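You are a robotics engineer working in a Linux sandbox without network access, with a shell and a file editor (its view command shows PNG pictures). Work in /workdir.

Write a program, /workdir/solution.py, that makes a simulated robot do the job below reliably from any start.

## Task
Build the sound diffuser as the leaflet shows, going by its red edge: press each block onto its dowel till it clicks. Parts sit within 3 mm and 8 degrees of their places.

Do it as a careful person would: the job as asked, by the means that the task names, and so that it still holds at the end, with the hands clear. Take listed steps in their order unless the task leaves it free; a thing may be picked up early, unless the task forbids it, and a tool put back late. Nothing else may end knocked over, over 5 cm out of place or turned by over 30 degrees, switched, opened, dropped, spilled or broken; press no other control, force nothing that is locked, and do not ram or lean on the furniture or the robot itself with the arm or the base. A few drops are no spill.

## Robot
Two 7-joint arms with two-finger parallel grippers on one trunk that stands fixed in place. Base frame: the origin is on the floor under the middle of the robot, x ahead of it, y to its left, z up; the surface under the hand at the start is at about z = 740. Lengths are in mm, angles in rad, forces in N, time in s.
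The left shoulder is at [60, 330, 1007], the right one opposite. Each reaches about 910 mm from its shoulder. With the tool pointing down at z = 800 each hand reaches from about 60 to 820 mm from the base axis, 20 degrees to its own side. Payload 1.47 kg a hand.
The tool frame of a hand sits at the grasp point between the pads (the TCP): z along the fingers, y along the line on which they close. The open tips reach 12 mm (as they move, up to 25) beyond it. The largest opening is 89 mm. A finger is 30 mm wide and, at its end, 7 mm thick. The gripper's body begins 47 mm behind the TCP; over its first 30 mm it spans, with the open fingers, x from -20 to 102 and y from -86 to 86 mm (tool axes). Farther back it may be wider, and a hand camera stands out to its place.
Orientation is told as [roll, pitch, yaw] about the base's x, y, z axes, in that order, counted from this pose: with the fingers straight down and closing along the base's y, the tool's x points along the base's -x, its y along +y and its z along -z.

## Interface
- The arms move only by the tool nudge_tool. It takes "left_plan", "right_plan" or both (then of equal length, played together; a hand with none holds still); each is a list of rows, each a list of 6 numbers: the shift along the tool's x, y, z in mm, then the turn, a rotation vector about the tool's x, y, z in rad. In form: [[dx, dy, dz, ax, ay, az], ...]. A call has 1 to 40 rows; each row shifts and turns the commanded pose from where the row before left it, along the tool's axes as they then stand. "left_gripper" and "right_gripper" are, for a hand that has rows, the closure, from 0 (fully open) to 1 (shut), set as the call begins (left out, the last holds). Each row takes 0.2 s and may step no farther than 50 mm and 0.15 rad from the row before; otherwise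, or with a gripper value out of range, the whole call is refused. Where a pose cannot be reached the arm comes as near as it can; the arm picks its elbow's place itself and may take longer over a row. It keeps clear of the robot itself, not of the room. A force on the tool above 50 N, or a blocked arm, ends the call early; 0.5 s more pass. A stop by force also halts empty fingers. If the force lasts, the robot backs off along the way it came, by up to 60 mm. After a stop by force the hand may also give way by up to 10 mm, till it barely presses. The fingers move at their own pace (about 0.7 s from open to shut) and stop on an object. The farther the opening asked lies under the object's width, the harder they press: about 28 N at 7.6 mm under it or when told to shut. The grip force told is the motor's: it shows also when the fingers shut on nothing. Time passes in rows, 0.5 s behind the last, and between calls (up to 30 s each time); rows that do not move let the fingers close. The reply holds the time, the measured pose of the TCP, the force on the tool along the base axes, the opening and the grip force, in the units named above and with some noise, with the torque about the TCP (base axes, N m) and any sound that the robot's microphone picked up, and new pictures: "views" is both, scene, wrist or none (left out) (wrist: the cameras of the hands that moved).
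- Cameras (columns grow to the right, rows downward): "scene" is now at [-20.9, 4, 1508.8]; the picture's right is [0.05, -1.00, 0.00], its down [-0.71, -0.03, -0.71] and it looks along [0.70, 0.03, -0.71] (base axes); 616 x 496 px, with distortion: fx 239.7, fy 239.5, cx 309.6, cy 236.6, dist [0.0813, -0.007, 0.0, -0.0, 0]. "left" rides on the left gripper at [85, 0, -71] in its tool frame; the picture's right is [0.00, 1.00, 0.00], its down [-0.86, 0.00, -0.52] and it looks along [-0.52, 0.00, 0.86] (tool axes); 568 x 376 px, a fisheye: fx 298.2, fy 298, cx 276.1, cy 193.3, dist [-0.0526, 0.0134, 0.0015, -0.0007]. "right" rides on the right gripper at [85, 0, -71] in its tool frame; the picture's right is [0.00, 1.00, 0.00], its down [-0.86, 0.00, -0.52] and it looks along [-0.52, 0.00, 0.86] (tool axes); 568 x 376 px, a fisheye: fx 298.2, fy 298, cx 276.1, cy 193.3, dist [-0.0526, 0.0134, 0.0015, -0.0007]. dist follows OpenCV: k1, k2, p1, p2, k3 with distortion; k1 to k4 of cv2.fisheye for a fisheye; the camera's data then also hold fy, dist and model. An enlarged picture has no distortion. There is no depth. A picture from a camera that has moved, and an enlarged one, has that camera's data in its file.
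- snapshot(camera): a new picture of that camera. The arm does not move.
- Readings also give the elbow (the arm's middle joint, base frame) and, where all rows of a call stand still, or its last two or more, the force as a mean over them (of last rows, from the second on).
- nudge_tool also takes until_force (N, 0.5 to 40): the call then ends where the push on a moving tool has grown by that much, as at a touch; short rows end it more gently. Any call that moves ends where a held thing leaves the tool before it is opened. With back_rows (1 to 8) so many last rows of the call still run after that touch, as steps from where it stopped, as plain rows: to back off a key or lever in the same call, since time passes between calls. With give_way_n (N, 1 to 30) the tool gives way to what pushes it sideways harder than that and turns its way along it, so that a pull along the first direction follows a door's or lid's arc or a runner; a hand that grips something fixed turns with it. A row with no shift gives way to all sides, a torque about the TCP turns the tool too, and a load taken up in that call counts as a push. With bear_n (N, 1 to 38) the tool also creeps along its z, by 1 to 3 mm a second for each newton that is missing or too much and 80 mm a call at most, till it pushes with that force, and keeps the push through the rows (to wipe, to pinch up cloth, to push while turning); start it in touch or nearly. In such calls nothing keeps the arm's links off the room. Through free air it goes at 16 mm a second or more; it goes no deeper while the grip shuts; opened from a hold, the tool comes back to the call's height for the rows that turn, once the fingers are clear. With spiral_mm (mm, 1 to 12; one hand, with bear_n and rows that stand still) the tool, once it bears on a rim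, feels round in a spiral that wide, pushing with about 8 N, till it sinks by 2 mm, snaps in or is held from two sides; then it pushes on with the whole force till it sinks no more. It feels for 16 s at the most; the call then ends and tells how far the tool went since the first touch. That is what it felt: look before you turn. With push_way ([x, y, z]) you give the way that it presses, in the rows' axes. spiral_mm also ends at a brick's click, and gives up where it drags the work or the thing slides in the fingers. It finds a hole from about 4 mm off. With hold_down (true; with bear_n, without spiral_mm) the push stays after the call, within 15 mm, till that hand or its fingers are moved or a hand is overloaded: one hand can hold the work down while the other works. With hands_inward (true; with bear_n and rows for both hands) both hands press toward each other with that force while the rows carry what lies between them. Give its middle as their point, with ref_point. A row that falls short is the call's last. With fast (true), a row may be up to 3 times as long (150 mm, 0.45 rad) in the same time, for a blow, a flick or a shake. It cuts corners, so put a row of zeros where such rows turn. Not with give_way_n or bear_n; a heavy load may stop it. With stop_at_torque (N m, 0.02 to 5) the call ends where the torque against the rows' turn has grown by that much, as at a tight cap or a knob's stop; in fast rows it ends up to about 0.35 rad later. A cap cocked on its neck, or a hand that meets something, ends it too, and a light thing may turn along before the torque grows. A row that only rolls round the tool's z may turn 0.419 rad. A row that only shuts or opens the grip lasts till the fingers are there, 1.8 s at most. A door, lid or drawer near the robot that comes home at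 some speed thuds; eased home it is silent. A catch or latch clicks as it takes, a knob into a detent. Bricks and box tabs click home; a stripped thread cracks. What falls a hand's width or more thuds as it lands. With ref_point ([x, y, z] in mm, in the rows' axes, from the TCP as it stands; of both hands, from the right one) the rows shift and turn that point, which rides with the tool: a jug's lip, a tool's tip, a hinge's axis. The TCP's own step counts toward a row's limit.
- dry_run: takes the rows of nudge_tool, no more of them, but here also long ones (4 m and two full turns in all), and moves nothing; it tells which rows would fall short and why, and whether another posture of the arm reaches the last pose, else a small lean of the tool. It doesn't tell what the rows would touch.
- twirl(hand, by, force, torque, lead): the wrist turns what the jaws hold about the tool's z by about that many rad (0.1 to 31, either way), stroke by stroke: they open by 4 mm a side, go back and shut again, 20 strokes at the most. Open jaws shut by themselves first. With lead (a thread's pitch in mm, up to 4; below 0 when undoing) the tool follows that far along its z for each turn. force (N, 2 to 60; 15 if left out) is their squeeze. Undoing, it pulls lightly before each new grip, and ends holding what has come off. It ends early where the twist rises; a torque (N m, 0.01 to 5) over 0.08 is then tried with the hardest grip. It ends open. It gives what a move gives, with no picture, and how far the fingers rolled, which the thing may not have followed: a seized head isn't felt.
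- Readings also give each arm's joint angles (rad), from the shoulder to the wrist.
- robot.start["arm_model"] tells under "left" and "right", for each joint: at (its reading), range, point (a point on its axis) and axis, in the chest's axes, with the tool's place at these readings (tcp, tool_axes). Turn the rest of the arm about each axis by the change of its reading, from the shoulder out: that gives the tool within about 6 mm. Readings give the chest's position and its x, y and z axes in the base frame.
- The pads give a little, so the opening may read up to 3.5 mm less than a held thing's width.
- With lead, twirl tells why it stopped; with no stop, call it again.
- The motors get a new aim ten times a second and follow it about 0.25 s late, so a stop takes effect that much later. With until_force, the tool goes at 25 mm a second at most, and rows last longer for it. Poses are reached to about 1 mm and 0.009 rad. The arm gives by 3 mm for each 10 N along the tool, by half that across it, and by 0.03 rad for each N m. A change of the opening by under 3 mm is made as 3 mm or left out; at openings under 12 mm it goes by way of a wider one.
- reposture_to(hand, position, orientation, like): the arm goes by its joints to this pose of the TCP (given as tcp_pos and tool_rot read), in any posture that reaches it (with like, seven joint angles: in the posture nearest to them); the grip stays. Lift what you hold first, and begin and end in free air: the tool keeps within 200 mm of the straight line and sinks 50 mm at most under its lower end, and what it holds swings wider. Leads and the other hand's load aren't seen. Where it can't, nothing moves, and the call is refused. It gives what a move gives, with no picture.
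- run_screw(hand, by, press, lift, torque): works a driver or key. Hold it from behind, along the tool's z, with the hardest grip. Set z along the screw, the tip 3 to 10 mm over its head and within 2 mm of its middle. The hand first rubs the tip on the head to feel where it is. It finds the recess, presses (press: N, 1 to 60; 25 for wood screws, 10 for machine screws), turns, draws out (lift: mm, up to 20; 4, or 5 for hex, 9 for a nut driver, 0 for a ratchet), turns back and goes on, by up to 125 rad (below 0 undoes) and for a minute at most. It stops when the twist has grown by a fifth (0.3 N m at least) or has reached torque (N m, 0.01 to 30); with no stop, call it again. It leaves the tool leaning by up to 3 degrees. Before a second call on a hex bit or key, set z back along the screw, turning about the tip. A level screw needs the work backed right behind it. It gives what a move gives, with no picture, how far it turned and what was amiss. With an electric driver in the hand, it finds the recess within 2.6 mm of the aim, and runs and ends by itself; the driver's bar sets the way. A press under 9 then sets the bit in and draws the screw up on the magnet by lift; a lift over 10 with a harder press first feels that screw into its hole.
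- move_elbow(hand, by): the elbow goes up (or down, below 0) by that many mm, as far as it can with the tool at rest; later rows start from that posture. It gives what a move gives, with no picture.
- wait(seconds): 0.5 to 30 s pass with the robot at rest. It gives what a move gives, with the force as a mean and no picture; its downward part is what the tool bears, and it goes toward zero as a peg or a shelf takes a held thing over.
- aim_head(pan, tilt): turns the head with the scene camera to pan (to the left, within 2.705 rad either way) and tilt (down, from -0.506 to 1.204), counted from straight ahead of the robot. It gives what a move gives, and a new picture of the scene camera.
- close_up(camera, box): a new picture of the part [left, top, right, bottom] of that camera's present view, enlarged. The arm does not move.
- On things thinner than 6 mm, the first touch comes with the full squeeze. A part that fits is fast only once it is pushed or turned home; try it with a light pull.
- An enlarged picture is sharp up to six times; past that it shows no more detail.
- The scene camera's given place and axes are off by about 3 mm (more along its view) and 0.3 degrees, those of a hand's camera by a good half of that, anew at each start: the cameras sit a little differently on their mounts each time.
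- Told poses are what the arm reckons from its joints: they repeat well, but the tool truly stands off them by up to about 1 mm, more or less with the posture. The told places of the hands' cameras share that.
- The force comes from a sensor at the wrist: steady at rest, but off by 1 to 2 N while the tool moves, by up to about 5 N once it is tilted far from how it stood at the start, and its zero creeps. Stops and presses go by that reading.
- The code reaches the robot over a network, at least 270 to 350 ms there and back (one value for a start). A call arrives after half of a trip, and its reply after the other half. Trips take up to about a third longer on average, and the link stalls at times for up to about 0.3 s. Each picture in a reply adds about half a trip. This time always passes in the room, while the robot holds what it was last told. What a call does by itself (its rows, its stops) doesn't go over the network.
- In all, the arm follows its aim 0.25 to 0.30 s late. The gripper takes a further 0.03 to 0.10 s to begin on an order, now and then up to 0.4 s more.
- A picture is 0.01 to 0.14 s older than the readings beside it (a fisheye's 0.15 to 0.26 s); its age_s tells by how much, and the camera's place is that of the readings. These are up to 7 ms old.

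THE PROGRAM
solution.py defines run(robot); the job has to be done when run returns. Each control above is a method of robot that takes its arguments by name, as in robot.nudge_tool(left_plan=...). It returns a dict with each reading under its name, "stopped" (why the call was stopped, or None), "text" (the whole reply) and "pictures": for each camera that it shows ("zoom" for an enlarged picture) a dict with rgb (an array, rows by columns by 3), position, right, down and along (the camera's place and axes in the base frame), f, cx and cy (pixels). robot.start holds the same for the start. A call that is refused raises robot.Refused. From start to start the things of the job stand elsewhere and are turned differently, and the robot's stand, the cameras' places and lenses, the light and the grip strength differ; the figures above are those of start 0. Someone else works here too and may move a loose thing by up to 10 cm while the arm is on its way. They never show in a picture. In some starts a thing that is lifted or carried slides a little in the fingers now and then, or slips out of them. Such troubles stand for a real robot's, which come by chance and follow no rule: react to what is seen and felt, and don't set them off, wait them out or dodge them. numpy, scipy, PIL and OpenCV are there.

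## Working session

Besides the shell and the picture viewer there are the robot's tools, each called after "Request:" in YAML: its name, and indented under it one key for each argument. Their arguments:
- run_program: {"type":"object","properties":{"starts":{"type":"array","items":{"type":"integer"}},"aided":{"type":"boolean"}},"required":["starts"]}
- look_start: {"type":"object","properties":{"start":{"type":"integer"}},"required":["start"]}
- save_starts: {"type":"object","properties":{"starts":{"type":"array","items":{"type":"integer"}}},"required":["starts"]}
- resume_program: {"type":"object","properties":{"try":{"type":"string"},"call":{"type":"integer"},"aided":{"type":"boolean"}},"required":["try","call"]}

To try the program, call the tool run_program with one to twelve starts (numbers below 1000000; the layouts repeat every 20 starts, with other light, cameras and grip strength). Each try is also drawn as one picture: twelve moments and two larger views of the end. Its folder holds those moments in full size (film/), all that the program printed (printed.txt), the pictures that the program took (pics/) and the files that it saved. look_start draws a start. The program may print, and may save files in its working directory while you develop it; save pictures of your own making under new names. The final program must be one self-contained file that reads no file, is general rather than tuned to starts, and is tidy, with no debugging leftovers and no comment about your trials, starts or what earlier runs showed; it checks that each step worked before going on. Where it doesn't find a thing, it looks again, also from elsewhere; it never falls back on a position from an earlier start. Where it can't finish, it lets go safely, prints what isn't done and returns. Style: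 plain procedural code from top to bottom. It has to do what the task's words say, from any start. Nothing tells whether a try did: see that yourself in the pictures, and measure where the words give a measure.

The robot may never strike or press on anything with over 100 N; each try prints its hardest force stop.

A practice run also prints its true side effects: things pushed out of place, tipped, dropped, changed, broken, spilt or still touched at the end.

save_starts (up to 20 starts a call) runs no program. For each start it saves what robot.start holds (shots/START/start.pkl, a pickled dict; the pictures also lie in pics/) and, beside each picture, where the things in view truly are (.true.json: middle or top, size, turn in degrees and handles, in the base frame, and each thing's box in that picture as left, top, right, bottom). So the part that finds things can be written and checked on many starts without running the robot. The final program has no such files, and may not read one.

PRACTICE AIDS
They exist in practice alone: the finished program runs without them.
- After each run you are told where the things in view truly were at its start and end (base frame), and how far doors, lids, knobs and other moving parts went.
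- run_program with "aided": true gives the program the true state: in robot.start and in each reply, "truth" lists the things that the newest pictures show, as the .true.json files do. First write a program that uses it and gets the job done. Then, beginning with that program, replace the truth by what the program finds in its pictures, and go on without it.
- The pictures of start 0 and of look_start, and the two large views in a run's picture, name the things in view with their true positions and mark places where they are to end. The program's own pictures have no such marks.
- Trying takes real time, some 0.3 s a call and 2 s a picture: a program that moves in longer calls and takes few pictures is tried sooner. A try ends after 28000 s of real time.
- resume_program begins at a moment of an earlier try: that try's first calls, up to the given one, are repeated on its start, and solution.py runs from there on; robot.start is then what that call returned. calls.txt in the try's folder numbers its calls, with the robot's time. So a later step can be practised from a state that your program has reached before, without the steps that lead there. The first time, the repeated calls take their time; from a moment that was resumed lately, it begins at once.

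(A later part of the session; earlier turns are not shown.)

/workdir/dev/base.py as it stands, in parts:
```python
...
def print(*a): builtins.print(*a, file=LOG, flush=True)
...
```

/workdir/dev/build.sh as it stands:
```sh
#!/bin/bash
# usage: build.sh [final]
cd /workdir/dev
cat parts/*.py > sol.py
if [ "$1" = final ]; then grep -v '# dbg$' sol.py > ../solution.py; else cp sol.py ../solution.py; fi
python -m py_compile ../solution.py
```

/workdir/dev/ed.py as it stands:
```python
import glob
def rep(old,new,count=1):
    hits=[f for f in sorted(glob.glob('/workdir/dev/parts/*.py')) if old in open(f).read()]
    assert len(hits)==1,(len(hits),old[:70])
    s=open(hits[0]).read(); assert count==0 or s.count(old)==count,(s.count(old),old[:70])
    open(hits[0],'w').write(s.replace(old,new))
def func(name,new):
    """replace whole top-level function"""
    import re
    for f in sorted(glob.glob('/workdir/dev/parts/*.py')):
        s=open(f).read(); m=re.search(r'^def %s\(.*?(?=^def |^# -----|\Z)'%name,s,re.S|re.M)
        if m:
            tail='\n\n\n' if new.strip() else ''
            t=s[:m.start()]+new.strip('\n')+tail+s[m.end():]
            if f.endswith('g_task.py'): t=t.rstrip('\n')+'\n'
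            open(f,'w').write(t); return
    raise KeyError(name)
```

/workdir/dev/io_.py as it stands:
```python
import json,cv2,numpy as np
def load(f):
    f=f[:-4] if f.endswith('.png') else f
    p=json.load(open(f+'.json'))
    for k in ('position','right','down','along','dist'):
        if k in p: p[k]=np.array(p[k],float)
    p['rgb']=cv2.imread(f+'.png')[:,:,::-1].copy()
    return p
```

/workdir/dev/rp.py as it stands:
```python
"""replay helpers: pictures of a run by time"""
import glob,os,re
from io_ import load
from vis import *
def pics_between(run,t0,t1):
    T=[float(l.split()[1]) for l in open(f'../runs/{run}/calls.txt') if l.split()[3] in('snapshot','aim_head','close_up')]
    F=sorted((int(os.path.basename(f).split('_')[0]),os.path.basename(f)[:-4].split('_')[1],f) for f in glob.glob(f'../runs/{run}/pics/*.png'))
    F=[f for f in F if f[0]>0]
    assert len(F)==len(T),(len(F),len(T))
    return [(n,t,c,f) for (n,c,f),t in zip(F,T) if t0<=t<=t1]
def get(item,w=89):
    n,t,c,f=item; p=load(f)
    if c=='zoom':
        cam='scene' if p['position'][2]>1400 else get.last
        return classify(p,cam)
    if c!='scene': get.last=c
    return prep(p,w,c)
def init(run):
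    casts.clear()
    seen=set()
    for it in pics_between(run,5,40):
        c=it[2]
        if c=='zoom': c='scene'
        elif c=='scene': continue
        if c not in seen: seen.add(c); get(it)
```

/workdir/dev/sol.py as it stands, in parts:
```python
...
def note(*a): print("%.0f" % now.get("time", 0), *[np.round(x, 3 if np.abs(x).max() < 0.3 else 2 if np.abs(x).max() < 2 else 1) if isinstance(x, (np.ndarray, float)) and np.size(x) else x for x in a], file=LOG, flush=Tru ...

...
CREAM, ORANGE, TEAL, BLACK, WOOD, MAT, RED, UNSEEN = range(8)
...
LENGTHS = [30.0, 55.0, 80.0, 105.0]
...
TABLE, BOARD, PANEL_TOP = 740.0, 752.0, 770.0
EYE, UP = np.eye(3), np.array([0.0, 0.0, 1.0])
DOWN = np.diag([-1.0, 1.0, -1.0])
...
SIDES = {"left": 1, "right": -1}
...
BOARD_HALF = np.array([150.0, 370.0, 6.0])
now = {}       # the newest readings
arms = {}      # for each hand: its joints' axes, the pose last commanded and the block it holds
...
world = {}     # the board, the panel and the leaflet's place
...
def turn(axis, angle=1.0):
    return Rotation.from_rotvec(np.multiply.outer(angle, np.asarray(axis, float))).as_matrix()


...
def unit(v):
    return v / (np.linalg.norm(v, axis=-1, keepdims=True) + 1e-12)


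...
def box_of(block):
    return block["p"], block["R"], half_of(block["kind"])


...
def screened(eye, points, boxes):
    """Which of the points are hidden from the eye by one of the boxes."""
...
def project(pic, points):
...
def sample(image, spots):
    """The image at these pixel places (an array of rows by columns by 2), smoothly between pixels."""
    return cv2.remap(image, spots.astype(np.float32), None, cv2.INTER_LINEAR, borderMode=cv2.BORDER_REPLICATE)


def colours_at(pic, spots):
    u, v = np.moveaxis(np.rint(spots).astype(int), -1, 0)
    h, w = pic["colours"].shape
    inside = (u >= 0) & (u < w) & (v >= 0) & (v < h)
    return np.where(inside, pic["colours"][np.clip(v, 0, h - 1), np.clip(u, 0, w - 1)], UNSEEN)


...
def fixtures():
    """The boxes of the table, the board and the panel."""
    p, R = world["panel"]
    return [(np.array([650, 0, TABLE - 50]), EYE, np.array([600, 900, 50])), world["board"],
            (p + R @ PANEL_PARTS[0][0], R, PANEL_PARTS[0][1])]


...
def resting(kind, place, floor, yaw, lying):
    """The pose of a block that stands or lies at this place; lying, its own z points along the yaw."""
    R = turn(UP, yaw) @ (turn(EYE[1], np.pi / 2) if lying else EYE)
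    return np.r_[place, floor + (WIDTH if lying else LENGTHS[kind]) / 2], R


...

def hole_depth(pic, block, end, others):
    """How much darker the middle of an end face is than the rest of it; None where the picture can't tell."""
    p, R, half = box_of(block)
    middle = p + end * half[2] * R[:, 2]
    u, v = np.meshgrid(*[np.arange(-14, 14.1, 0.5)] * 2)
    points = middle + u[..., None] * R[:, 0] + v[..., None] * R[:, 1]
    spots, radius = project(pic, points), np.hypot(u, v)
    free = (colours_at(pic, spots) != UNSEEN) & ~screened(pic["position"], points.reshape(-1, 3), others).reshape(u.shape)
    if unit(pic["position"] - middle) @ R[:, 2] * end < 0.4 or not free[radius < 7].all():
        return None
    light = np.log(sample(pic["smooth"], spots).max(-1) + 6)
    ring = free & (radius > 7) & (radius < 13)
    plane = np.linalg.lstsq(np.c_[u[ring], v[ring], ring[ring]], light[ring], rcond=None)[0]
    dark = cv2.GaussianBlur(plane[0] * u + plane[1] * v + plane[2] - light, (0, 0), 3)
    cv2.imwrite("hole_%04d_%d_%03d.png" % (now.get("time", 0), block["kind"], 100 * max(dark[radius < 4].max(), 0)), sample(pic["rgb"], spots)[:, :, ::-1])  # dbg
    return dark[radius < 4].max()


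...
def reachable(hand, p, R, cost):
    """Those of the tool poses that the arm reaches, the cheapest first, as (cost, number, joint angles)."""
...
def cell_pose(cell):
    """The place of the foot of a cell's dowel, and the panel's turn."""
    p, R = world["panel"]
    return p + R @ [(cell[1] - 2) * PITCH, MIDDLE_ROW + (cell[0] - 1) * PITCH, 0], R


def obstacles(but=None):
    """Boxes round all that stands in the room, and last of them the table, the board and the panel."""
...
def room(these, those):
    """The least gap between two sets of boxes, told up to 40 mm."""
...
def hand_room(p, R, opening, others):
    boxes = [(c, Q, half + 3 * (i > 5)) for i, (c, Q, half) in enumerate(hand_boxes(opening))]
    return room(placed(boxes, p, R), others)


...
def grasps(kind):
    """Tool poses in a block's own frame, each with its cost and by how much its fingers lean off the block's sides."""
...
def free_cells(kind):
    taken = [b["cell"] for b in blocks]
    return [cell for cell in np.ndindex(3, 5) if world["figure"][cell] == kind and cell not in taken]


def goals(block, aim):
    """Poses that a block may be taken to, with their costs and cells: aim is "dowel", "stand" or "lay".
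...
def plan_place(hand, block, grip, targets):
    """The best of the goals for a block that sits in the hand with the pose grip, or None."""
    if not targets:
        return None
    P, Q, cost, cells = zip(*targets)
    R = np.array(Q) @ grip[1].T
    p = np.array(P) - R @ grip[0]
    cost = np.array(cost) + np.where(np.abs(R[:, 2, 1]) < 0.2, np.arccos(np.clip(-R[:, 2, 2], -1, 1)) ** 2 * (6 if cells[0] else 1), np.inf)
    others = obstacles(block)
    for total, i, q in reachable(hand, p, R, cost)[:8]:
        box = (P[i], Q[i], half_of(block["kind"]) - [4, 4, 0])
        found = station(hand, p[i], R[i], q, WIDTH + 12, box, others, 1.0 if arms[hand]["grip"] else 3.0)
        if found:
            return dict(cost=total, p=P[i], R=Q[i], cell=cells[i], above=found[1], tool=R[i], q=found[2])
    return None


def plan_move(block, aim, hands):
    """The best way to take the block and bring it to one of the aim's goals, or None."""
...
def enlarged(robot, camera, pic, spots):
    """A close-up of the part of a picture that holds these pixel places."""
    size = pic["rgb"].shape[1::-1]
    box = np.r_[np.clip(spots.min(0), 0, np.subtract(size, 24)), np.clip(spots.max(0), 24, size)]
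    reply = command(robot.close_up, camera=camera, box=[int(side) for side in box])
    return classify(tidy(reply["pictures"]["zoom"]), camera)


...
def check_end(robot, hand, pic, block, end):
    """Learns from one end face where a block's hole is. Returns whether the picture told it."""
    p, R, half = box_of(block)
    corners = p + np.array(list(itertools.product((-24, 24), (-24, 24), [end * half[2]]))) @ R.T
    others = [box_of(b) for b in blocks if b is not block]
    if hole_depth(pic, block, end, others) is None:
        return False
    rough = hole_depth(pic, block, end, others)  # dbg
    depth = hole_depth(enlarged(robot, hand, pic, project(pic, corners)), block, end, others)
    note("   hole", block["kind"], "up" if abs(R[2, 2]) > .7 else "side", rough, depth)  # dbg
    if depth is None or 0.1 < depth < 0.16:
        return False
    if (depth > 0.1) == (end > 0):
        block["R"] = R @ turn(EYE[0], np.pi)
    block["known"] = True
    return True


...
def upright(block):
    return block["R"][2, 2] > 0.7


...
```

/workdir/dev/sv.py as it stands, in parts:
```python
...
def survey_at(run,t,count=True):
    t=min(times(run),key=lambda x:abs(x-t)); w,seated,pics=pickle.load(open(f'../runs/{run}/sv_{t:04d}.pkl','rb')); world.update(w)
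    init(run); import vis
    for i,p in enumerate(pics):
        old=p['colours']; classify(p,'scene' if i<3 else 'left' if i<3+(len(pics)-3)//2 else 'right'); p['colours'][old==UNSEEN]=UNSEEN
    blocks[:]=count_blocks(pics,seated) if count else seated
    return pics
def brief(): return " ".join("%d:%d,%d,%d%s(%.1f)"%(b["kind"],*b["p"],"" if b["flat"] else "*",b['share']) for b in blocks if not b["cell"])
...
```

```bash
cd /workdir/dev; awk '$1>=2960 && $1<=3265' ../runs/014_start14/log.txt | grep -E "hole|MOVE|refresh" | cut -c1-120; ls ../runs/014_start14/hole_* | tail -22 | xargs -n1 basename | tr '\n' ' '
```

```text
2969 MOVE 3 [786 220 771] [-0.7  0.7 -0. ]  lay left 1.59 tilt 10 lean 0 end 0 room 7.0 open 56 None cpu 1.6
2983    refresh [ 1.34 -1.31 -0.  ] 0.99 0.79 0.049
2983    hole 3 side 0.71 0.81
2983 MOVE 3 [806  65 771] [ 0.9  0.4 -0. ]  lay left 2.8 tilt 20 lean 0 end 0 room 6.8 open 56 None cpu 2.4
2994    refresh [ 0.7 -3.  -0. ] 0.67 0.76 0.068
2994    hole 3 side 0.199 0.296
2994 MOVE 3 [ 443 -100  759] [-0.4  0.9 -0. ]  lay right 6.9 tilt 50 lean 0 end 0 room 3.0 open 48 None cpu 2.5
3005    refresh [ 0.39 -0.19 -0.  ] 0.95 0.81 0.055
3005    hole 3 side 0.46 0.66
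3005 MOVE 3 [ 444 -100  759] [-0.4  0.9 -0. ] known stand left 8.8 tilt 51 lean 12 end 40 room 5.5 open 64 None cpu 3.3
3016    refresh [ 1.37 -1.18 -0.  ] 0.73 0.85 0.024
3046 MOVE 3 [351   0 792] [0. 0. 1.]  dowel left 0.95 tilt 0 lean 0 end 0 room 9.0 open 56 (1, 2) cpu 1.0
3050    refresh [ 1.8 -2.2 -0. ] 0.89 0.76 0.109
3050    hole 3 up 0.171 0.239
3050 MOVE 3 [353  -2 792] [-0.  0. -1.] known lay left 2.9 tilt 60 lean 0 end 0 room 7.0 open 56 None cpu 3.1
3058    refresh [-1.3  2.1  0. ] 1.0 0.87 0.013
3080 MOVE 3 [ 412 -111  759] [1. 0. 0.] known lay left 0.6 tilt 0 lean 0 end 0 room 8.2 open 56 None cpu 3.0
3087    refresh [-0.7   0.16 -0.  ] 0.9 0.81 0.063
3103 MOVE 3 [351   0 759] [1. 0. 0.] known stand left 3.2 tilt 20 lean 0 end 70 room 5.7 open 56 None cpu 2.5
3109    refresh [ 0.12 -0.58 -0.  ] 0.9 0.83 0.036
3129 MOVE 3 [351   0 792] [0. 0. 1.]  dowel left 0.97 tilt 0 lean 0 end 0 room 9.0 open 56 (1, 2) cpu 0.9
3138    refresh [-1.22 -1.62 -0.  ] 0.9 0.76 0.096
3138    hole 3 up 1.42 1.25
3138 MOVE 3 [350  -1 792] [ 0. -0. -1.] known lay left 2.7 tilt 60 lean 0 end 0 room 7.0 open 56 None cpu 2.1
3147    refresh [ 1.15  0.69 -0.  ] 0.9 0.73 0.123
3169 MOVE 3 [ 411 -110  759] [1. 0. 0.] known lay left 0.6 tilt 0 lean 0 end 0 room 9.0 open 56 None cpu 2.6
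3178    refresh [-4.8  1.2 -0. ] 0.9 0.8 0.059
3195 MOVE 3 [352   0 759] [1. 0. 0.] known stand left 3.3 tilt 20 lean 0 end 70 room 5.3 open 56 None cpu 2.2
3200    refresh [-0.264 -0.026 -0.   ] 0.9 0.83 0.042
3221 MOVE 3 [351   0 792] [0. 0. 1.]  dowel left 0.97 tilt 0 lean 0 end 0 room 9.0 open 56 (1, 2) cpu 0.9
3229    refresh [-2.3 -1.8 -0. ] 0.9 0.75 0.116
3229    hole 3 up -0.036 -0.02
3262 MOVE 3 [787 219 771] [ 0.7 -0.7  0. ] known lay left 0.98 tilt 10 lean 0 end 0 room 7.0 open 56 None cpu 0.9
hole_2740_3_076.png hole_2751_3_013.png hole_2751_3_025.png hole_2844_3_000.png hole_2844_3_009.png hole_2856_3_064.png hole_2856_3_074.png hole_2868_3_011.png hole_2868_3_024.png hole_2982_3_071.png hole_2982_3_081.png hole_2994_3_019.png hole_2994_3_029.png hole_3004_3_046.png hole_3004_3_066.png hole_3050_3_017.png hole_3050_3_023.png hole_3137_3_125.png hole_3137_3_142.png hole_3229_3_000.png hole_3344_3_000.png hole_3480_3_000.png 
```

```bash
cd /workdir/dev; python - <<'E'
import glob,re,numpy as np,cv2,collections
fs=glob.glob('../runs/01[2-4]_*/hole_*.png')
D=collections.defaultdict(list)
for f in fs:
    t,k,d=map(int,re.findall(r'hole_(\d+)_(\d)_(\d+)',f)[0]); D[k].append((d,f))
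for k in range(4): print(k,np.histogram([d for d,f in D[k]],[0,3,6,10,13,16,20,25,30,40,50,70,100,999])[0])
rows=[]
for k in range(4):
    L=sorted(x for x in D[k] if 6<=x[0]<(60 if k==3 else 45))
    L=[L[int(i)] for i in np.linspace(0,len(L)-1,min(len(L),28))] if L else []
    ims=[]
    for d,f in L:
        im=cv2.imread(f).astype(float); im=np.clip(im*150/im.mean(axis=(0,1)).max(),0,255).astype(np.uint8); im=cv2.resize(im,(64,64)); cv2.putText(im,str(d),(1,11),0,.4,(0,0,255),1); ims.append(im)
    ims+=[np.zeros((64,64,3),np.uint8)]*(28-len(ims)); rows+=[np.hstack(ims[:14]),np.hstack(ims[14:])]
cv2.imwrite('m.png',np.vstack(rows))
E
```

```text
0 [75 21 12  6  2  1  0  0  0  0  0  0  0]
1 [275  44  18  10   9   4   4   1   2   1  12  18  79]
2 [109  50   7   1   2   0   2   1   2   2   3   5  49]
3 [174  41  32  10   7  13   9   5   7   3  23  33  42]
```

View /workdir/dev/m.png

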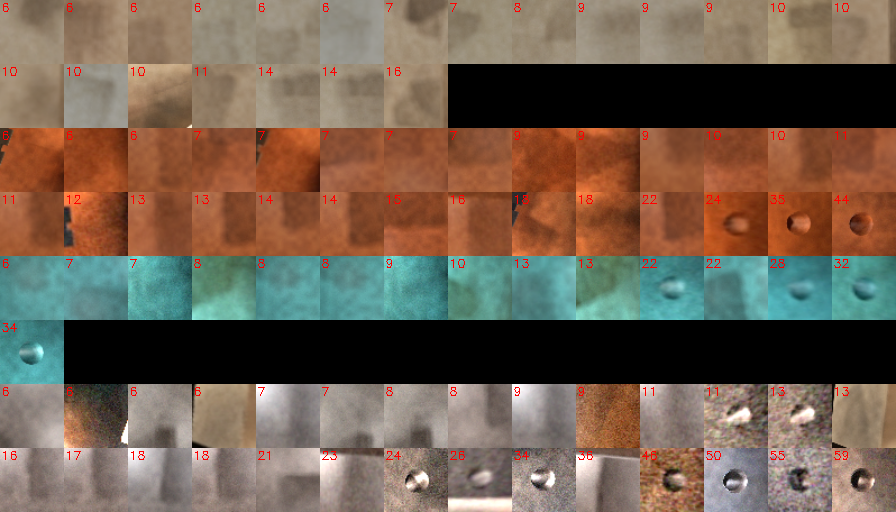

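```bash
cd /workdir/dev; cat > t_hole.py <<'E'
import glob,re,numpy as np,cv2,collections,sys
fs=glob.glob('../runs/0*/hole_*.png')
u,v=np.meshgrid(*[np.arange(-14,14.1,.5)]*2); radius=np.hypot(u,v)
lines=[(np.abs(u*np.sin(a)-v*np.cos(a))<0.3)[18:39,18:39].astype(np.uint8)*(radius<5.1)[18:39,18:39] for a in np.arange(8)*np.pi/8]
def meas(im):
    light=cv2.GaussianBlur(np.log(cv2.GaussianBlur(im.astype(np.float32),(0,0),1).sum(-1)+18),(0,0),1)
    spot=np.min([cv2.morphologyEx(light,cv2.MORPH_CLOSE,l) for l in lines],0)-np.max([cv2.morphologyEx(light,cv2.MORPH_OPEN,l) for l in lines],0)
    spot=cv2.GaussianBlur(spot,(0,0),3)
    return spot[radius<4].max()-np.median(spot[radius>7])
R=[]
for f in fs:
    m=re.findall(r'hole_(\d+)_(\d)_(\d+)',f)
    im=cv2.imread(f)
    if m and im.shape[0]==57: R.append((meas(im),int(m[0][1]),int(m[0][2]),f))
R.sort(); print(len(R))
bins=[-1,.01,.02,.03,.04,.05,.06,.08,.1,.13,.16,.2,.3,.5,9]; print(bins)
for k in range(4): print(k,np.histogram([r[0] for r in R if r[1]==k],bins)[0])
lo,hi=map(float,sys.argv[1:3]); L=[r for r in R if lo<r[0]<hi]; print(len(L)); L=[L[int(i)] for i in np.linspace(0,len(L)-1,min(len(L),70))]
ims=[]
for d,k,o,f in L:
    im=cv2.imread(f).astype(float); im=np.clip(im*150/im.mean(axis=(0,1)).max(),0,255).astype(np.uint8); im=cv2.resize(im,(64,64)); cv2.putText(im,'%.0f'%(d*1000),(1,11),0,.4,(0,0,255),1); ims.append(im)
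ims+=[np.zeros((64,64,3),np.uint8)]*(-len(ims)%14)
cv2.imwrite('m.png',np.vstack([np.hstack(ims[i:i+14]) for i in range(0,len(ims),14)]))
E
rm -f m.png; python t_hole.py 0.025 0.2
```

```text
1333
[-1, 0.01, 0.02, 0.03, 0.04, 0.05, 0.06, 0.08, 0.1, 0.13, 0.16, 0.2, 0.3, 0.5, 9]
0 [85 30  7  4  1  0  0  0  1  0  0  0  0  0]
1 [207 128  30   3   1   1   1   0   0   1   0   2  12 103]
2 [94 84 27 17  4  0  0  0  0  0  2  6  8 61]
3 [198  37  10  11  14  16   6   0   1   4   2   9  41  64]
120
```

View /workdir/dev/m.png

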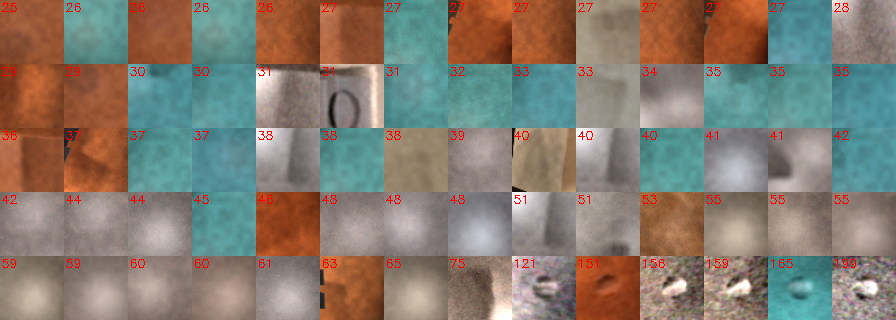

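```bash
cd /workdir/dev; rm -f m.png; python t_hole.py 0.06 0.36 | tail -1
```

```text
59
```

View /workdir/dev/m.png

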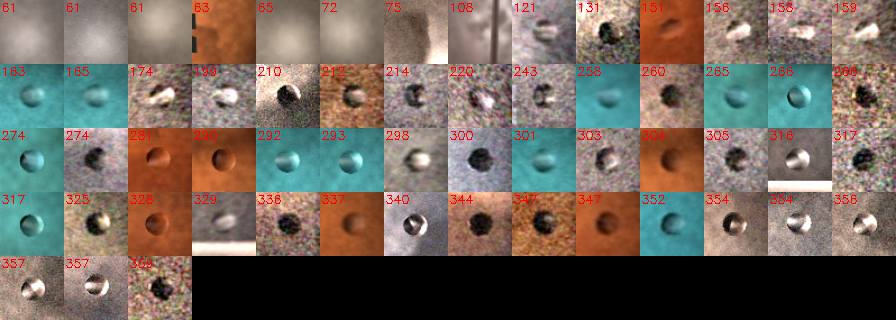

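```bash
cd /workdir/dev; cat > e1.py <<'E'
from ed import *
func('hole_depth','''
def hole_mark(pic, block, end, others):
    """How strongly the middle of an end face shows a lone spot, dark or glinting; None where the picture can't tell.

    A shadow doesn't count: in some direction a stroke of 10 mm fits into it."""
    p, R, half = box_of(block)
    middle = p + end * half[2] * R[:, 2]
    u, v = np.meshgrid(*[np.arange(-14, 14.1, 0.5)] * 2)
    points = middle + u[..., None] * R[:, 0] + v[..., None] * R[:, 1]
    spots, radius = project(pic, points), np.hypot(u, v)
    free = (colours_at(pic, spots) != UNSEEN) & ~screened(pic["position"], points.reshape(-1, 3), others).reshape(u.shape)
    if unit(pic["position"] - middle) @ R[:, 2] * end < 0.4 or not free[radius < 7].all():
        return None
    face = cv2.GaussianBlur(sample(pic["rgb"], spots).astype(np.float32), (0, 0), 1)
    light = cv2.GaussianBlur(np.log(face.sum(-1) + 18), (0, 0), 1)
    strokes = [((np.abs(u * np.sin(a) - v * np.cos(a)) < 0.3) & (radius < 5.1)).astype(np.uint8) for a in np.arange(8) * np.pi / 8]
    filled, erased = ([cv2.morphologyEx(light, way, stroke) for stroke in strokes] for way in (cv2.MORPH_CLOSE, cv2.MORPH_OPEN))
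    mark = cv2.GaussianBlur(np.min(filled, 0) - np.max(erased, 0), (0, 0), 3)
    cv2.imwrite("hole_%04d_%d_%03d.png" % (now.get("time", 0), block["kind"], 100 * max(mark[radius < 4].max() - np.median(mark[radius > 7]), 0)), sample(pic["rgb"], spots)[:, :, ::-1])  # dbg
    return mark[radius < 4].max() - np.median(mark[radius > 7])
''')
rep('''    if hole_depth(pic, block, end, others) is None:
        return False
    rough = hole_depth(pic, block, end, others)  # dbg
    depth = hole_depth(enlarged(robot, hand, pic, project(pic, corners)), block, end, others)
    note("   hole", block["kind"], "up" if abs(R[2, 2]) > .7 else "side", rough, depth)  # dbg
    if depth is None or 0.1 < depth < 0.16:
        return False
    if (depth > 0.1) == (end > 0):''','''    if hole_mark(pic, block, end, others) is None:
        return False
    rough = hole_mark(pic, block, end, others)  # dbg
    mark = hole_mark(enlarged(robot, hand, pic, project(pic, corners)), block, end, others)
    note("   hole", block["kind"], "up" if abs(R[2, 2]) > .7 else "side", rough, mark)  # dbg
    if mark is None or 0.08 < mark < 0.11:
        return False
    if (mark > 0.1) == (end > 0):''')
E
python e1.py; ./build.sh; cat > t1.py <<'E'
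from sv import *
survey_at('014_start14',2969); print(brief(),world['panel'][0],world['board'][0])
b=[b for b in blocks if not b['cell'] and b['p'][0]<500][0]
for x in (412,352):
  for y in (0,-110,-220,110,220):
    b['p'],b['R']=resting(3,[x,y],TABLE,0,True); b['known']=True
    m=plan_move(b,'stand',SIDES)
    if m:
        pl=plan_place(m['hand'],b,m['grip'],goals(b,'stand')); print(x,y,round(m['cost'],1),m['hand'],m['info'][0],m['tool'][:,2],'->',pl['p'],pl['tool'][:,2])
    else: print(x,y,None)
E
python t1.py
```

```text
3:806,64,771(0.8) 3:443,-100,758(0.8) 3:785,220,770(0.6) [585.9 -33.5 770. ] [671.3 -43.6 746. ]
412 0 None
412 -110 None
412 -220 2.2 right tilt 20 lean 0 end 70 room 6.8 open 56 [-0.3 -0.  -0.9] -> [351.3   0.  792.5] [-0.5  0.8 -0.3]
412 110 2.2 left tilt 20 lean 0 end 70 room 6.8 open 56 [-0.3 -0.  -0.9] -> [351.3   0.  792.5] [-0.8 -0.5 -0.3]
412 220 2.2 left tilt 20 lean 0 end 70 room 6.8 open 56 [-0.3 -0.  -0.9] -> [351.3   0.  792.5] [-0.8 -0.5 -0.3]
352 0 3.4 left tilt 20 lean 0 end 70 room 2.8 open 56 [-0.3  0.  -0.9] -> [351.3   0.  792.5] [-0.8 -0.5 -0.3]
352 -110 2.5 left tilt 20 lean 0 end 70 room 6.8 open 56 [-0.3 -0.  -0.9] -> [351.3   0.  792.5] [-0.8 -0.5 -0.3]
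352 -220 2.2 right tilt 20 lean 0 end 70 room 6.8 open 56 [-0.3 -0.  -0.9] -> [351.3   0.  792.5] [-0.5  0.8 -0.3]
352 110 2.2 left tilt 20 lean 0 end 70 room 6.8 open 56 [-0.3 -0.  -0.9] -> [351.3   0.  792.5] [-0.8 -0.5 -0.3]
352 220 2.2 left tilt 20 lean 0 end 70 room 6.8 open 56 [-0.3 -0.  -0.9] -> [351.3   0.  792.5] [-0.8 -0.5 -0.3]
```

```bash
cd /workdir/dev; grep -E "MOVE|TROUBLE|survey|DROP" ../runs/014_start13/log.txt | cut -c1-150 | grep -E "TROUBLE|survey|DROP" | head -24; cat rp.py | head -30; ls lay*.pkl | tr '\n' ' '; python t_plan.py 13 | cut -c1-150
```

```text
31 survey [609.9 -43.6 770. ] 0.77 cpu 4 15 2:728,-116,771 3:790,-89,771 1:563,-215,770 1:611,130,771 2:682,-275,791 2:726,217,771 3:803,192,771 2:673
48 TROUBLE the fingers did not close on a block
69 survey [609.8 -43.7 770. ] 0.78 cpu 3 15 2:728,-116,770 3:790,-89,771 1:563,-215,770 1:610,130,771 2:682,-275,791 3:803,192,771 2:727,217,771 2:673
90 DROP
93 TROUBLE a block slipped out of the fingers
112 survey [609.8 -43.6 770. ] 0.72 cpu 5 15 2:728,-116,770 3:790,-89,771 1:563,-215,770 1:610,130,771 2:682,-275,791 3:804,192,771 2:673,118,792 2:72
196 TROUBLE a short block is not where it was
220 survey [609.8 -43.2 770. ] 0.74 cpu 6 15 2:728,-115,771 3:790,-89,771 1:563,-215,770 2:682,-274,791 3:804,192,771 1:610,130,771 2:727,218,771 2:67
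232 TROUBLE a short block is not where it was
253 survey [609.8 -43.6 770. ] 0.73 cpu 5 15 2:728,-116,770 3:790,-89,771 1:610,130,771 1:563,-215,770 3:804,191,771 2:682,-275,791 2:727,217,771 2:67
299 survey [609.3 -44.  770. ] 0.7 cpu 8 15 2:728,-116,770 3:790,-90,770 2:725,217,770 3:803,191,771 2:673,117,792 2:682,-275,791 1:563,-216,770 1:610
313 TROUBLE a short block is not where it was
355 survey [609.1 -44.4 770. ] 0.68 cpu 8 15 2:728,-116,770 3:790,-90,770 2:725,217,770 3:803,191,771 2:673,117,792 2:682,-275,791 1:610,129,770 1:563
368 TROUBLE a short block is not where it was
411 survey [608.8 -44.3 770. ] 0.66 cpu 8 15 2:728,-116,770 3:790,-90,770 2:724,217,770 3:803,191,771 2:672,117,792 2:682,-275,791 1:563,-216,770 1:61
425 TROUBLE a short block is not where it was
447 survey [609.8 -43.8 770. ] 0.73 cpu 5 15 2:728,-116,771 3:790,-89,771 1:611,130,771 1:562,-216,770 3:803,191,771 2:682,-275,791 2:673,117,792 2:72
649 TROUBLE a block did not come down on the table
675 survey [610.3 -43.1 770. ] 0.77 cpu 5 15 2:728,-115,771 3:790,-89,771 1:408,1,758 2:682,-274,791 3:803,192,771 2:673,118,792 2:727,217,771 3:802,1
722 survey [609.3 -44.1 770. ] 0.72 cpu 8 15 2:728,-116,770 3:790,-90,770 2:673,117,792 1:407,0,758 2:725,217,770 3:804,192,770 2:682,-275,791 3:802,1
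967 TROUBLE no hand gets at a high block
993 survey [610.2 -43.9 770. ] 0.79 cpu 4 15 3:790,-90,771 2:728,-116,770 3:803,191,771 3:802,122,771 3:758,-273,804 0:872,-45,875*
1042 survey [610.  -43.9 770. ] 0.74 cpu 6 15 3:790,-89,770 3:802,122,771 3:803,192,771 2:729,-116,770 3:757,-274,804 0:831,-42,902*
1042 TROUBLE no hand gets at a high block
"""replay helpers: pictures of a run by time"""
import glob,os,re
from io_ import load
from vis import *
def pics_between(run,t0,t1):
    T=[float(l.split()[1]) for l in open(f'../runs/{run}/calls.txt') if l.split()[3] in('snapshot','aim_head','close_up')]
    F=sorted((int(os.path.basename(f).split('_')[0]),os.path.basename(f)[:-4].split('_')[1],f) for f in glob.glob(f'../runs/{run}/pics/*.png'))
    F=[f for f in F if f[0]>0]
    assert len(F)==len(T),(len(F),len(T))
    return [(n,t,c,f) for (n,c,f),t in zip(F,T) if t0<=t<=t1]
def get(item,w=89):
    n,t,c,f=item; p=load(f)
    if c=='zoom':
        cam='scene' if p['position'][2]>1400 else get.last
        return classify(p,cam)
    if c!='scene': get.last=c
    return prep(p,w,c)
def init(run):
    casts.clear()
    seen=set()
    for it in pics_between(run,5,40):
        c=it[2]
        if c=='zoom': c='scene'
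        elif c=='scene': continue
        if c not in seen: seen.add(c); get(it)
lay0.pkl lay21.pkl lay22.pkl lay24.pkl lay26.pkl lay29.pkl lay30.pkl lay32.pkl lay33.pkl lay38.pkl Traceback (most recent call last):
  File "/workdir/dev/t_plan.py", line 16, in <module>
    w,B=layout(s); world.update(w); blocks[:]=B; out=[]; t0=time.time(); n=0
        ~~~~~~^^^
  File "/workdir/dev/t_plan.py", line 7, in layout
    casts.clear(); P,T=data(s); sc=[prep(P[i]) for i in (4,5)]; hs=[prep(P[i]) for i in (9,8,17,16)]
                       ~~~~^^^
  File "/workdir/dev/ds.py", line 8, in data
    return [dict(load(f),cam=int(i>15)) for i,f in enumerate(sorted(glob.glob(d+'/pics/*.png')))], pickle.load(open(d+'/truth.pkl','rb'))
                                                                                                               ~~~~^^^^^^^^^^^^^^^^^^^^^
FileNotFoundError: [Errno 2] No such file or directory: '/workdir/runs/007_start13/truth.pkl'
```

Request:
look_start:
  start: 13

```text
time: 0.0
left_tcp_pos: [432.7, 164.3, 1048.1]
left_tool_rot: [0.0, 0.0, 0.0]
left_ft_force: [0.0, 0.0, 0.0]
left_moment: [0.0, 0.0, 0.0]
left_gripper_width: 88.9
left_grip_force: 0.0
left_joint angles: [0.695, -0.25, -0.244, 2.061, -0.063, 1.325, -2.669]
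left_elbow: [50.0, 355.0, 1303.0]
right_tcp_pos: [429.1, -175.4, 1051.9]
right_tool_rot: [0.0, -0.002, -0.002]
right_ft_force: [0.0, 0.0, 0.0]
right_moment: [0.0, 0.0, 0.0]
right_gripper_width: 88.9
right_grip_force: 0.0
right_joint angles: [1.464, -0.463, -0.867, 2.061, -0.353, 1.401, -2.426]
right_elbow: [88.9, -433.9, 1284.1]
chest position: [-0.2, -0.1, 1007.1]
chest axes: [[1.0, -0.0002, 0.0], [0.0002, 1.0, 0.0], [0.0, 0.0, 1.0]]
head pan, tilt: [0.052, 0.867]
pictures: runs/017_start13/pics/000_scene.png, runs/017_start13/pics/000_right.png, runs/017_start13/pics/000_left.png
```

View /workdir/runs/017_start13/pics/000_scene.png

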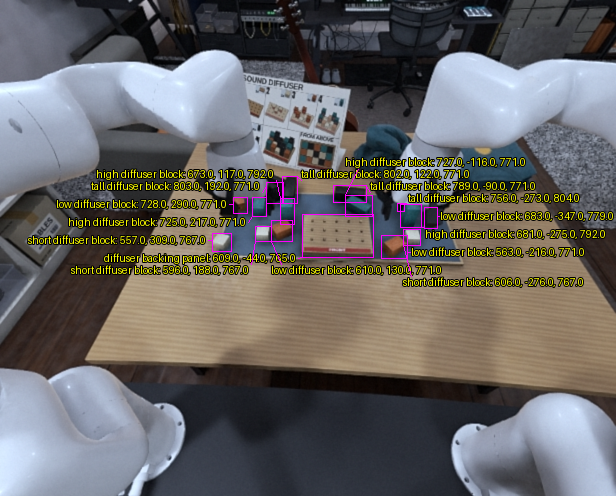

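```bash
cd /workdir; ls shots | tr '\n' ' '; python - <<'E'
import json,glob
f=glob.glob('shots/0/pics/*scene*.true.json')[0]; T=json.load(open(f)); print(type(T), len(T)); 
for t in (T if isinstance(T,list) else T['things'])[:4]: print(t)
E
```

```text
0 1 10 11 12 13 14 15 16 17 18 19 2 3 4 5 6 7 8 9 <class 'dict'> 2
{'name': 'diffuser backing panel', 'centre': [616.0, -50.0, 765.0], 'size': [214.0, 155.0, 27.0], 'yaw': -90.0, 'tilt': 0, 'foot_top_z': [752.0, 779.0], 'box': [303, 240, 359, 274]}
{'name': 'tall diffuser block', 'centre': [815.0, 156.0, 771.0], 'size': [38.0, 38.0, 105.0], 'yaw': -71.0, 'tilt': 90, 'foot_top_z': [752.0, 790.0], 'box': [282, 213, 297, 226]}
{'name': 'tall diffuser block', 'centre': [796.0, -227.0, 771.0], 'size': [38.0, 38.0, 105.0], 'yaw': 73.0, 'tilt': 90, 'foot_top_z': [752.0, 790.0], 'box': [357, 218, 383, 232]}
{'name': 'tall diffuser block', 'centre': [759.0, 182.0, 804.0], 'size': [38.0, 38.0, 105.0], 'yaw': -90.0, 'tilt': 0, 'foot_top_z': [752.0, 857.0], 'box': [271, 211, 283, 234]}
```

```bash
cd /workdir/dev; cat t_mc.py | head -40; python - <<'E'
import json,glob,re
for s in range(20):
    seen={}
    for f in glob.glob(f'../shots/{s}/pics/*.true.json'):
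        for t in json.load(open(f))['things']: seen[(t['name'],tuple(t['centre']))]=t
    figs=[l for d in glob.glob('../runs/0*_start*') if int(d.split('start')[1])%20==s and glob.glob(d+'/log.txt') for l in open(d+'/log.txt') if ' figure ' in l]
    print(s,sum('block' in k[0] for k in seen),len({re.search(r'\[\[.*\]\]',l)[0] for l in figs}),end=' | ')
E
```

```text
"""Monte Carlo: a block is moved close to others; is there a move?"""
import sys; args=sys.argv[1:]; sys.argv=sys.argv[:1]
src=open('t_plan.py').read().split("rng=np")[0]; exec(src)
import copy
rng=np.random.default_rng(int(args[0])); res={}; stuck=[]
for n in range(int(args[1])):
    s=STARTS[rng.integers(len(STARTS))]; w,B=layout(s); world.update(w); blocks[:]=B
    k=rng.integers(15); order=sorted(blocks,key=lambda b:b['kind']+rng.random()*.5)
    for b in order[:k]:
        b['cell']=free_cells(b['kind'])[rng.integers(len(free_cells(b['kind'])))]
    move_panel(*world['panel']); b=order[k]; p0=b['p'].copy(); b['known']=True
    for t in range(300):
        a=rng.random()*6.283; b['p']=p0+rng.uniform(40,100)*np.array([np.cos(a),np.sin(a),0])
        g=gaps([box_of(b)],[box_of(o) for o in blocks if o is not b]+obstacles()[-1:]).min()
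        if 8<g<22 and inside_board(b['p'])>25 and b['p'][0]<830: break
    else: continue
    near=[o for o in blocks if not o['cell'] and o is not b and gaps([box_of(b)],[box_of(o)])<45]
    m=best_move([b]); r='direct' if m else 'clear' if best_move(near,clearing=True) else 'STUCK'
    if m and 'lean 0' not in m['info'][0]: r='lean'
    res[r]=res.get(r,0)+1
    if r=='STUCK': print(s,k,b['kind'],b['p'].round(),b['R'][:,2].round(1),'gap %.0f'%g,len(near),world['panel'][0].round()); stuck.append(copy.deepcopy((dict(world),list(blocks),[o is b for o in blocks].index(True))))
print(res); pickle.dump(stuck,open(f'stuck{args[0]}.pkl','wb'))
0 15 1 | 1 15 1 | 2 15 1 | 3 15 1 | 4 15 1 | 5 15 1 | 6 15 1 | 7 15 1 | 8 15 1 | 9 15 1 | 10 15 1 | 11 15 1 | 12 15 1 | 13 15 1 | 14 15 1 | 15 15 1 | 16 15 1 | 17 15 1 | 18 15 1 | 19 15 0 | 
```

```bash
cd /workdir/dev; cat > e1.py <<'E'
from ed import *
func('goals','''
def goals(block, aim, aside=False):
    """Poses that a block may be taken to, with their costs and cells: aim is "dowel", "stand" or "lay".

    The dowels that are hardest to reach are the cheapest, so that they are done while there is room round them.
    Blocks are stood and laid on the table in front of the board: in the middle, or aside if they have to wait.
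    A block is best laid with its hole toward the robot, and with room behind it for the hand that will stand it up."""
    kind, found = block["kind"], []
    if aim == "dowel":
        for cell, side in itertools.product(free_cells(kind), range(4)):
            p, R = cell_pose(cell)
            far = min(np.linalg.norm(p - arm["point"][0]) for arm in arms.values())
            found.append((p + UP * LENGTHS[kind] / 2, R @ turn(UP, side * np.pi / 2), max(720 - far, 0) / 60, cell))
        return found
    front = world["board"][0][0] - BOARD_HALF[0]
    others, leaning = obstacles(block)[:-3] + fixtures()[-1:], turn(EYE[1], 0.35) @ turn(UP, np.pi) @ DOWN
    for x, y in itertools.product((front - 110, front - 170), (0, -110, 110, -220, 220, -330, 330)):
        spot = (np.array([x, y, TABLE + 50]), EYE, np.array([30, 30, 50]))
        if room([spot], others) < 40 or np.hypot(*(block["p"] - spot[0])[:2]) < 40 * (upright(block) or aim == "lay"):
            continue
        cost = (3 - abs(y) / 110 if aside else abs(y) / 200) + (front - x - 110) / 200
        if aim == "lay":
            cost += 3 * (hand_room(np.array([x + LENGTHS[kind] / 2 - 14, y, TABLE + 45]), leaning, 56, others) < 6)
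        for yaw, side in itertools.product(np.arange(12) * np.pi / 6, range(4 if aim == "lay" else 1)):
            p, R = resting(kind, [x, y], TABLE, yaw, aim == "lay")
            askew = (aim == "lay") * (1 - (R[0, 2] if block["known"] else abs(R[0, 2])))
            found.append((p, R @ turn(UP, side * np.pi / 2), cost + 2 * askew, None))
    return found
''')
rep('''reachable(hand, p, R, cost)[:8]:''','''reachable(hand, p, R, cost)[:80 if arms[hand]["grip"] else 10]:''')
func('plan_move','''
def takings(block, others, least, wanted=True):
    """Yields those of the wanted grasps that have the least room among the others, the cheapest first."""
    gp, gR, cost, lean = grasps(block["kind"])
    p, R = block["p"] + gp @ block["R"].T, block["R"] @ gR
    wanted = wanted & (np.abs((R @ turn(EYE[0], -lean))[:, 2, 1]) < 0.5) & (R[:, 2, 2] < -0.3)
    for q, Q in misses:
        wanted &= (np.linalg.norm(p - q, axis=1) > 15) | (np.abs(R[:, :, 1] @ Q[:, 1]) < 0.99) | (R[:, :, 2] @ Q[:, 2] < 0.95)
''') if 0 else None
E
python e1.py; ./build.sh; grep -n "plan_move\|goals(" parts/*.py | cut -c1-140
```

```text
parts/d_plan.py:129:def goals(block, aim, aside=False):
parts/d_plan.py:175:def plan_move(block, aim, hands):
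parts/d_plan.py:177:    targets = goals(block, aim)
parts/g_task.py:153:        place = plan_place(hand, block, arms[hand]["grip"], goals(block, aim))
parts/g_task.py:173:                move = plan_move(block, aim, SIDES)
```

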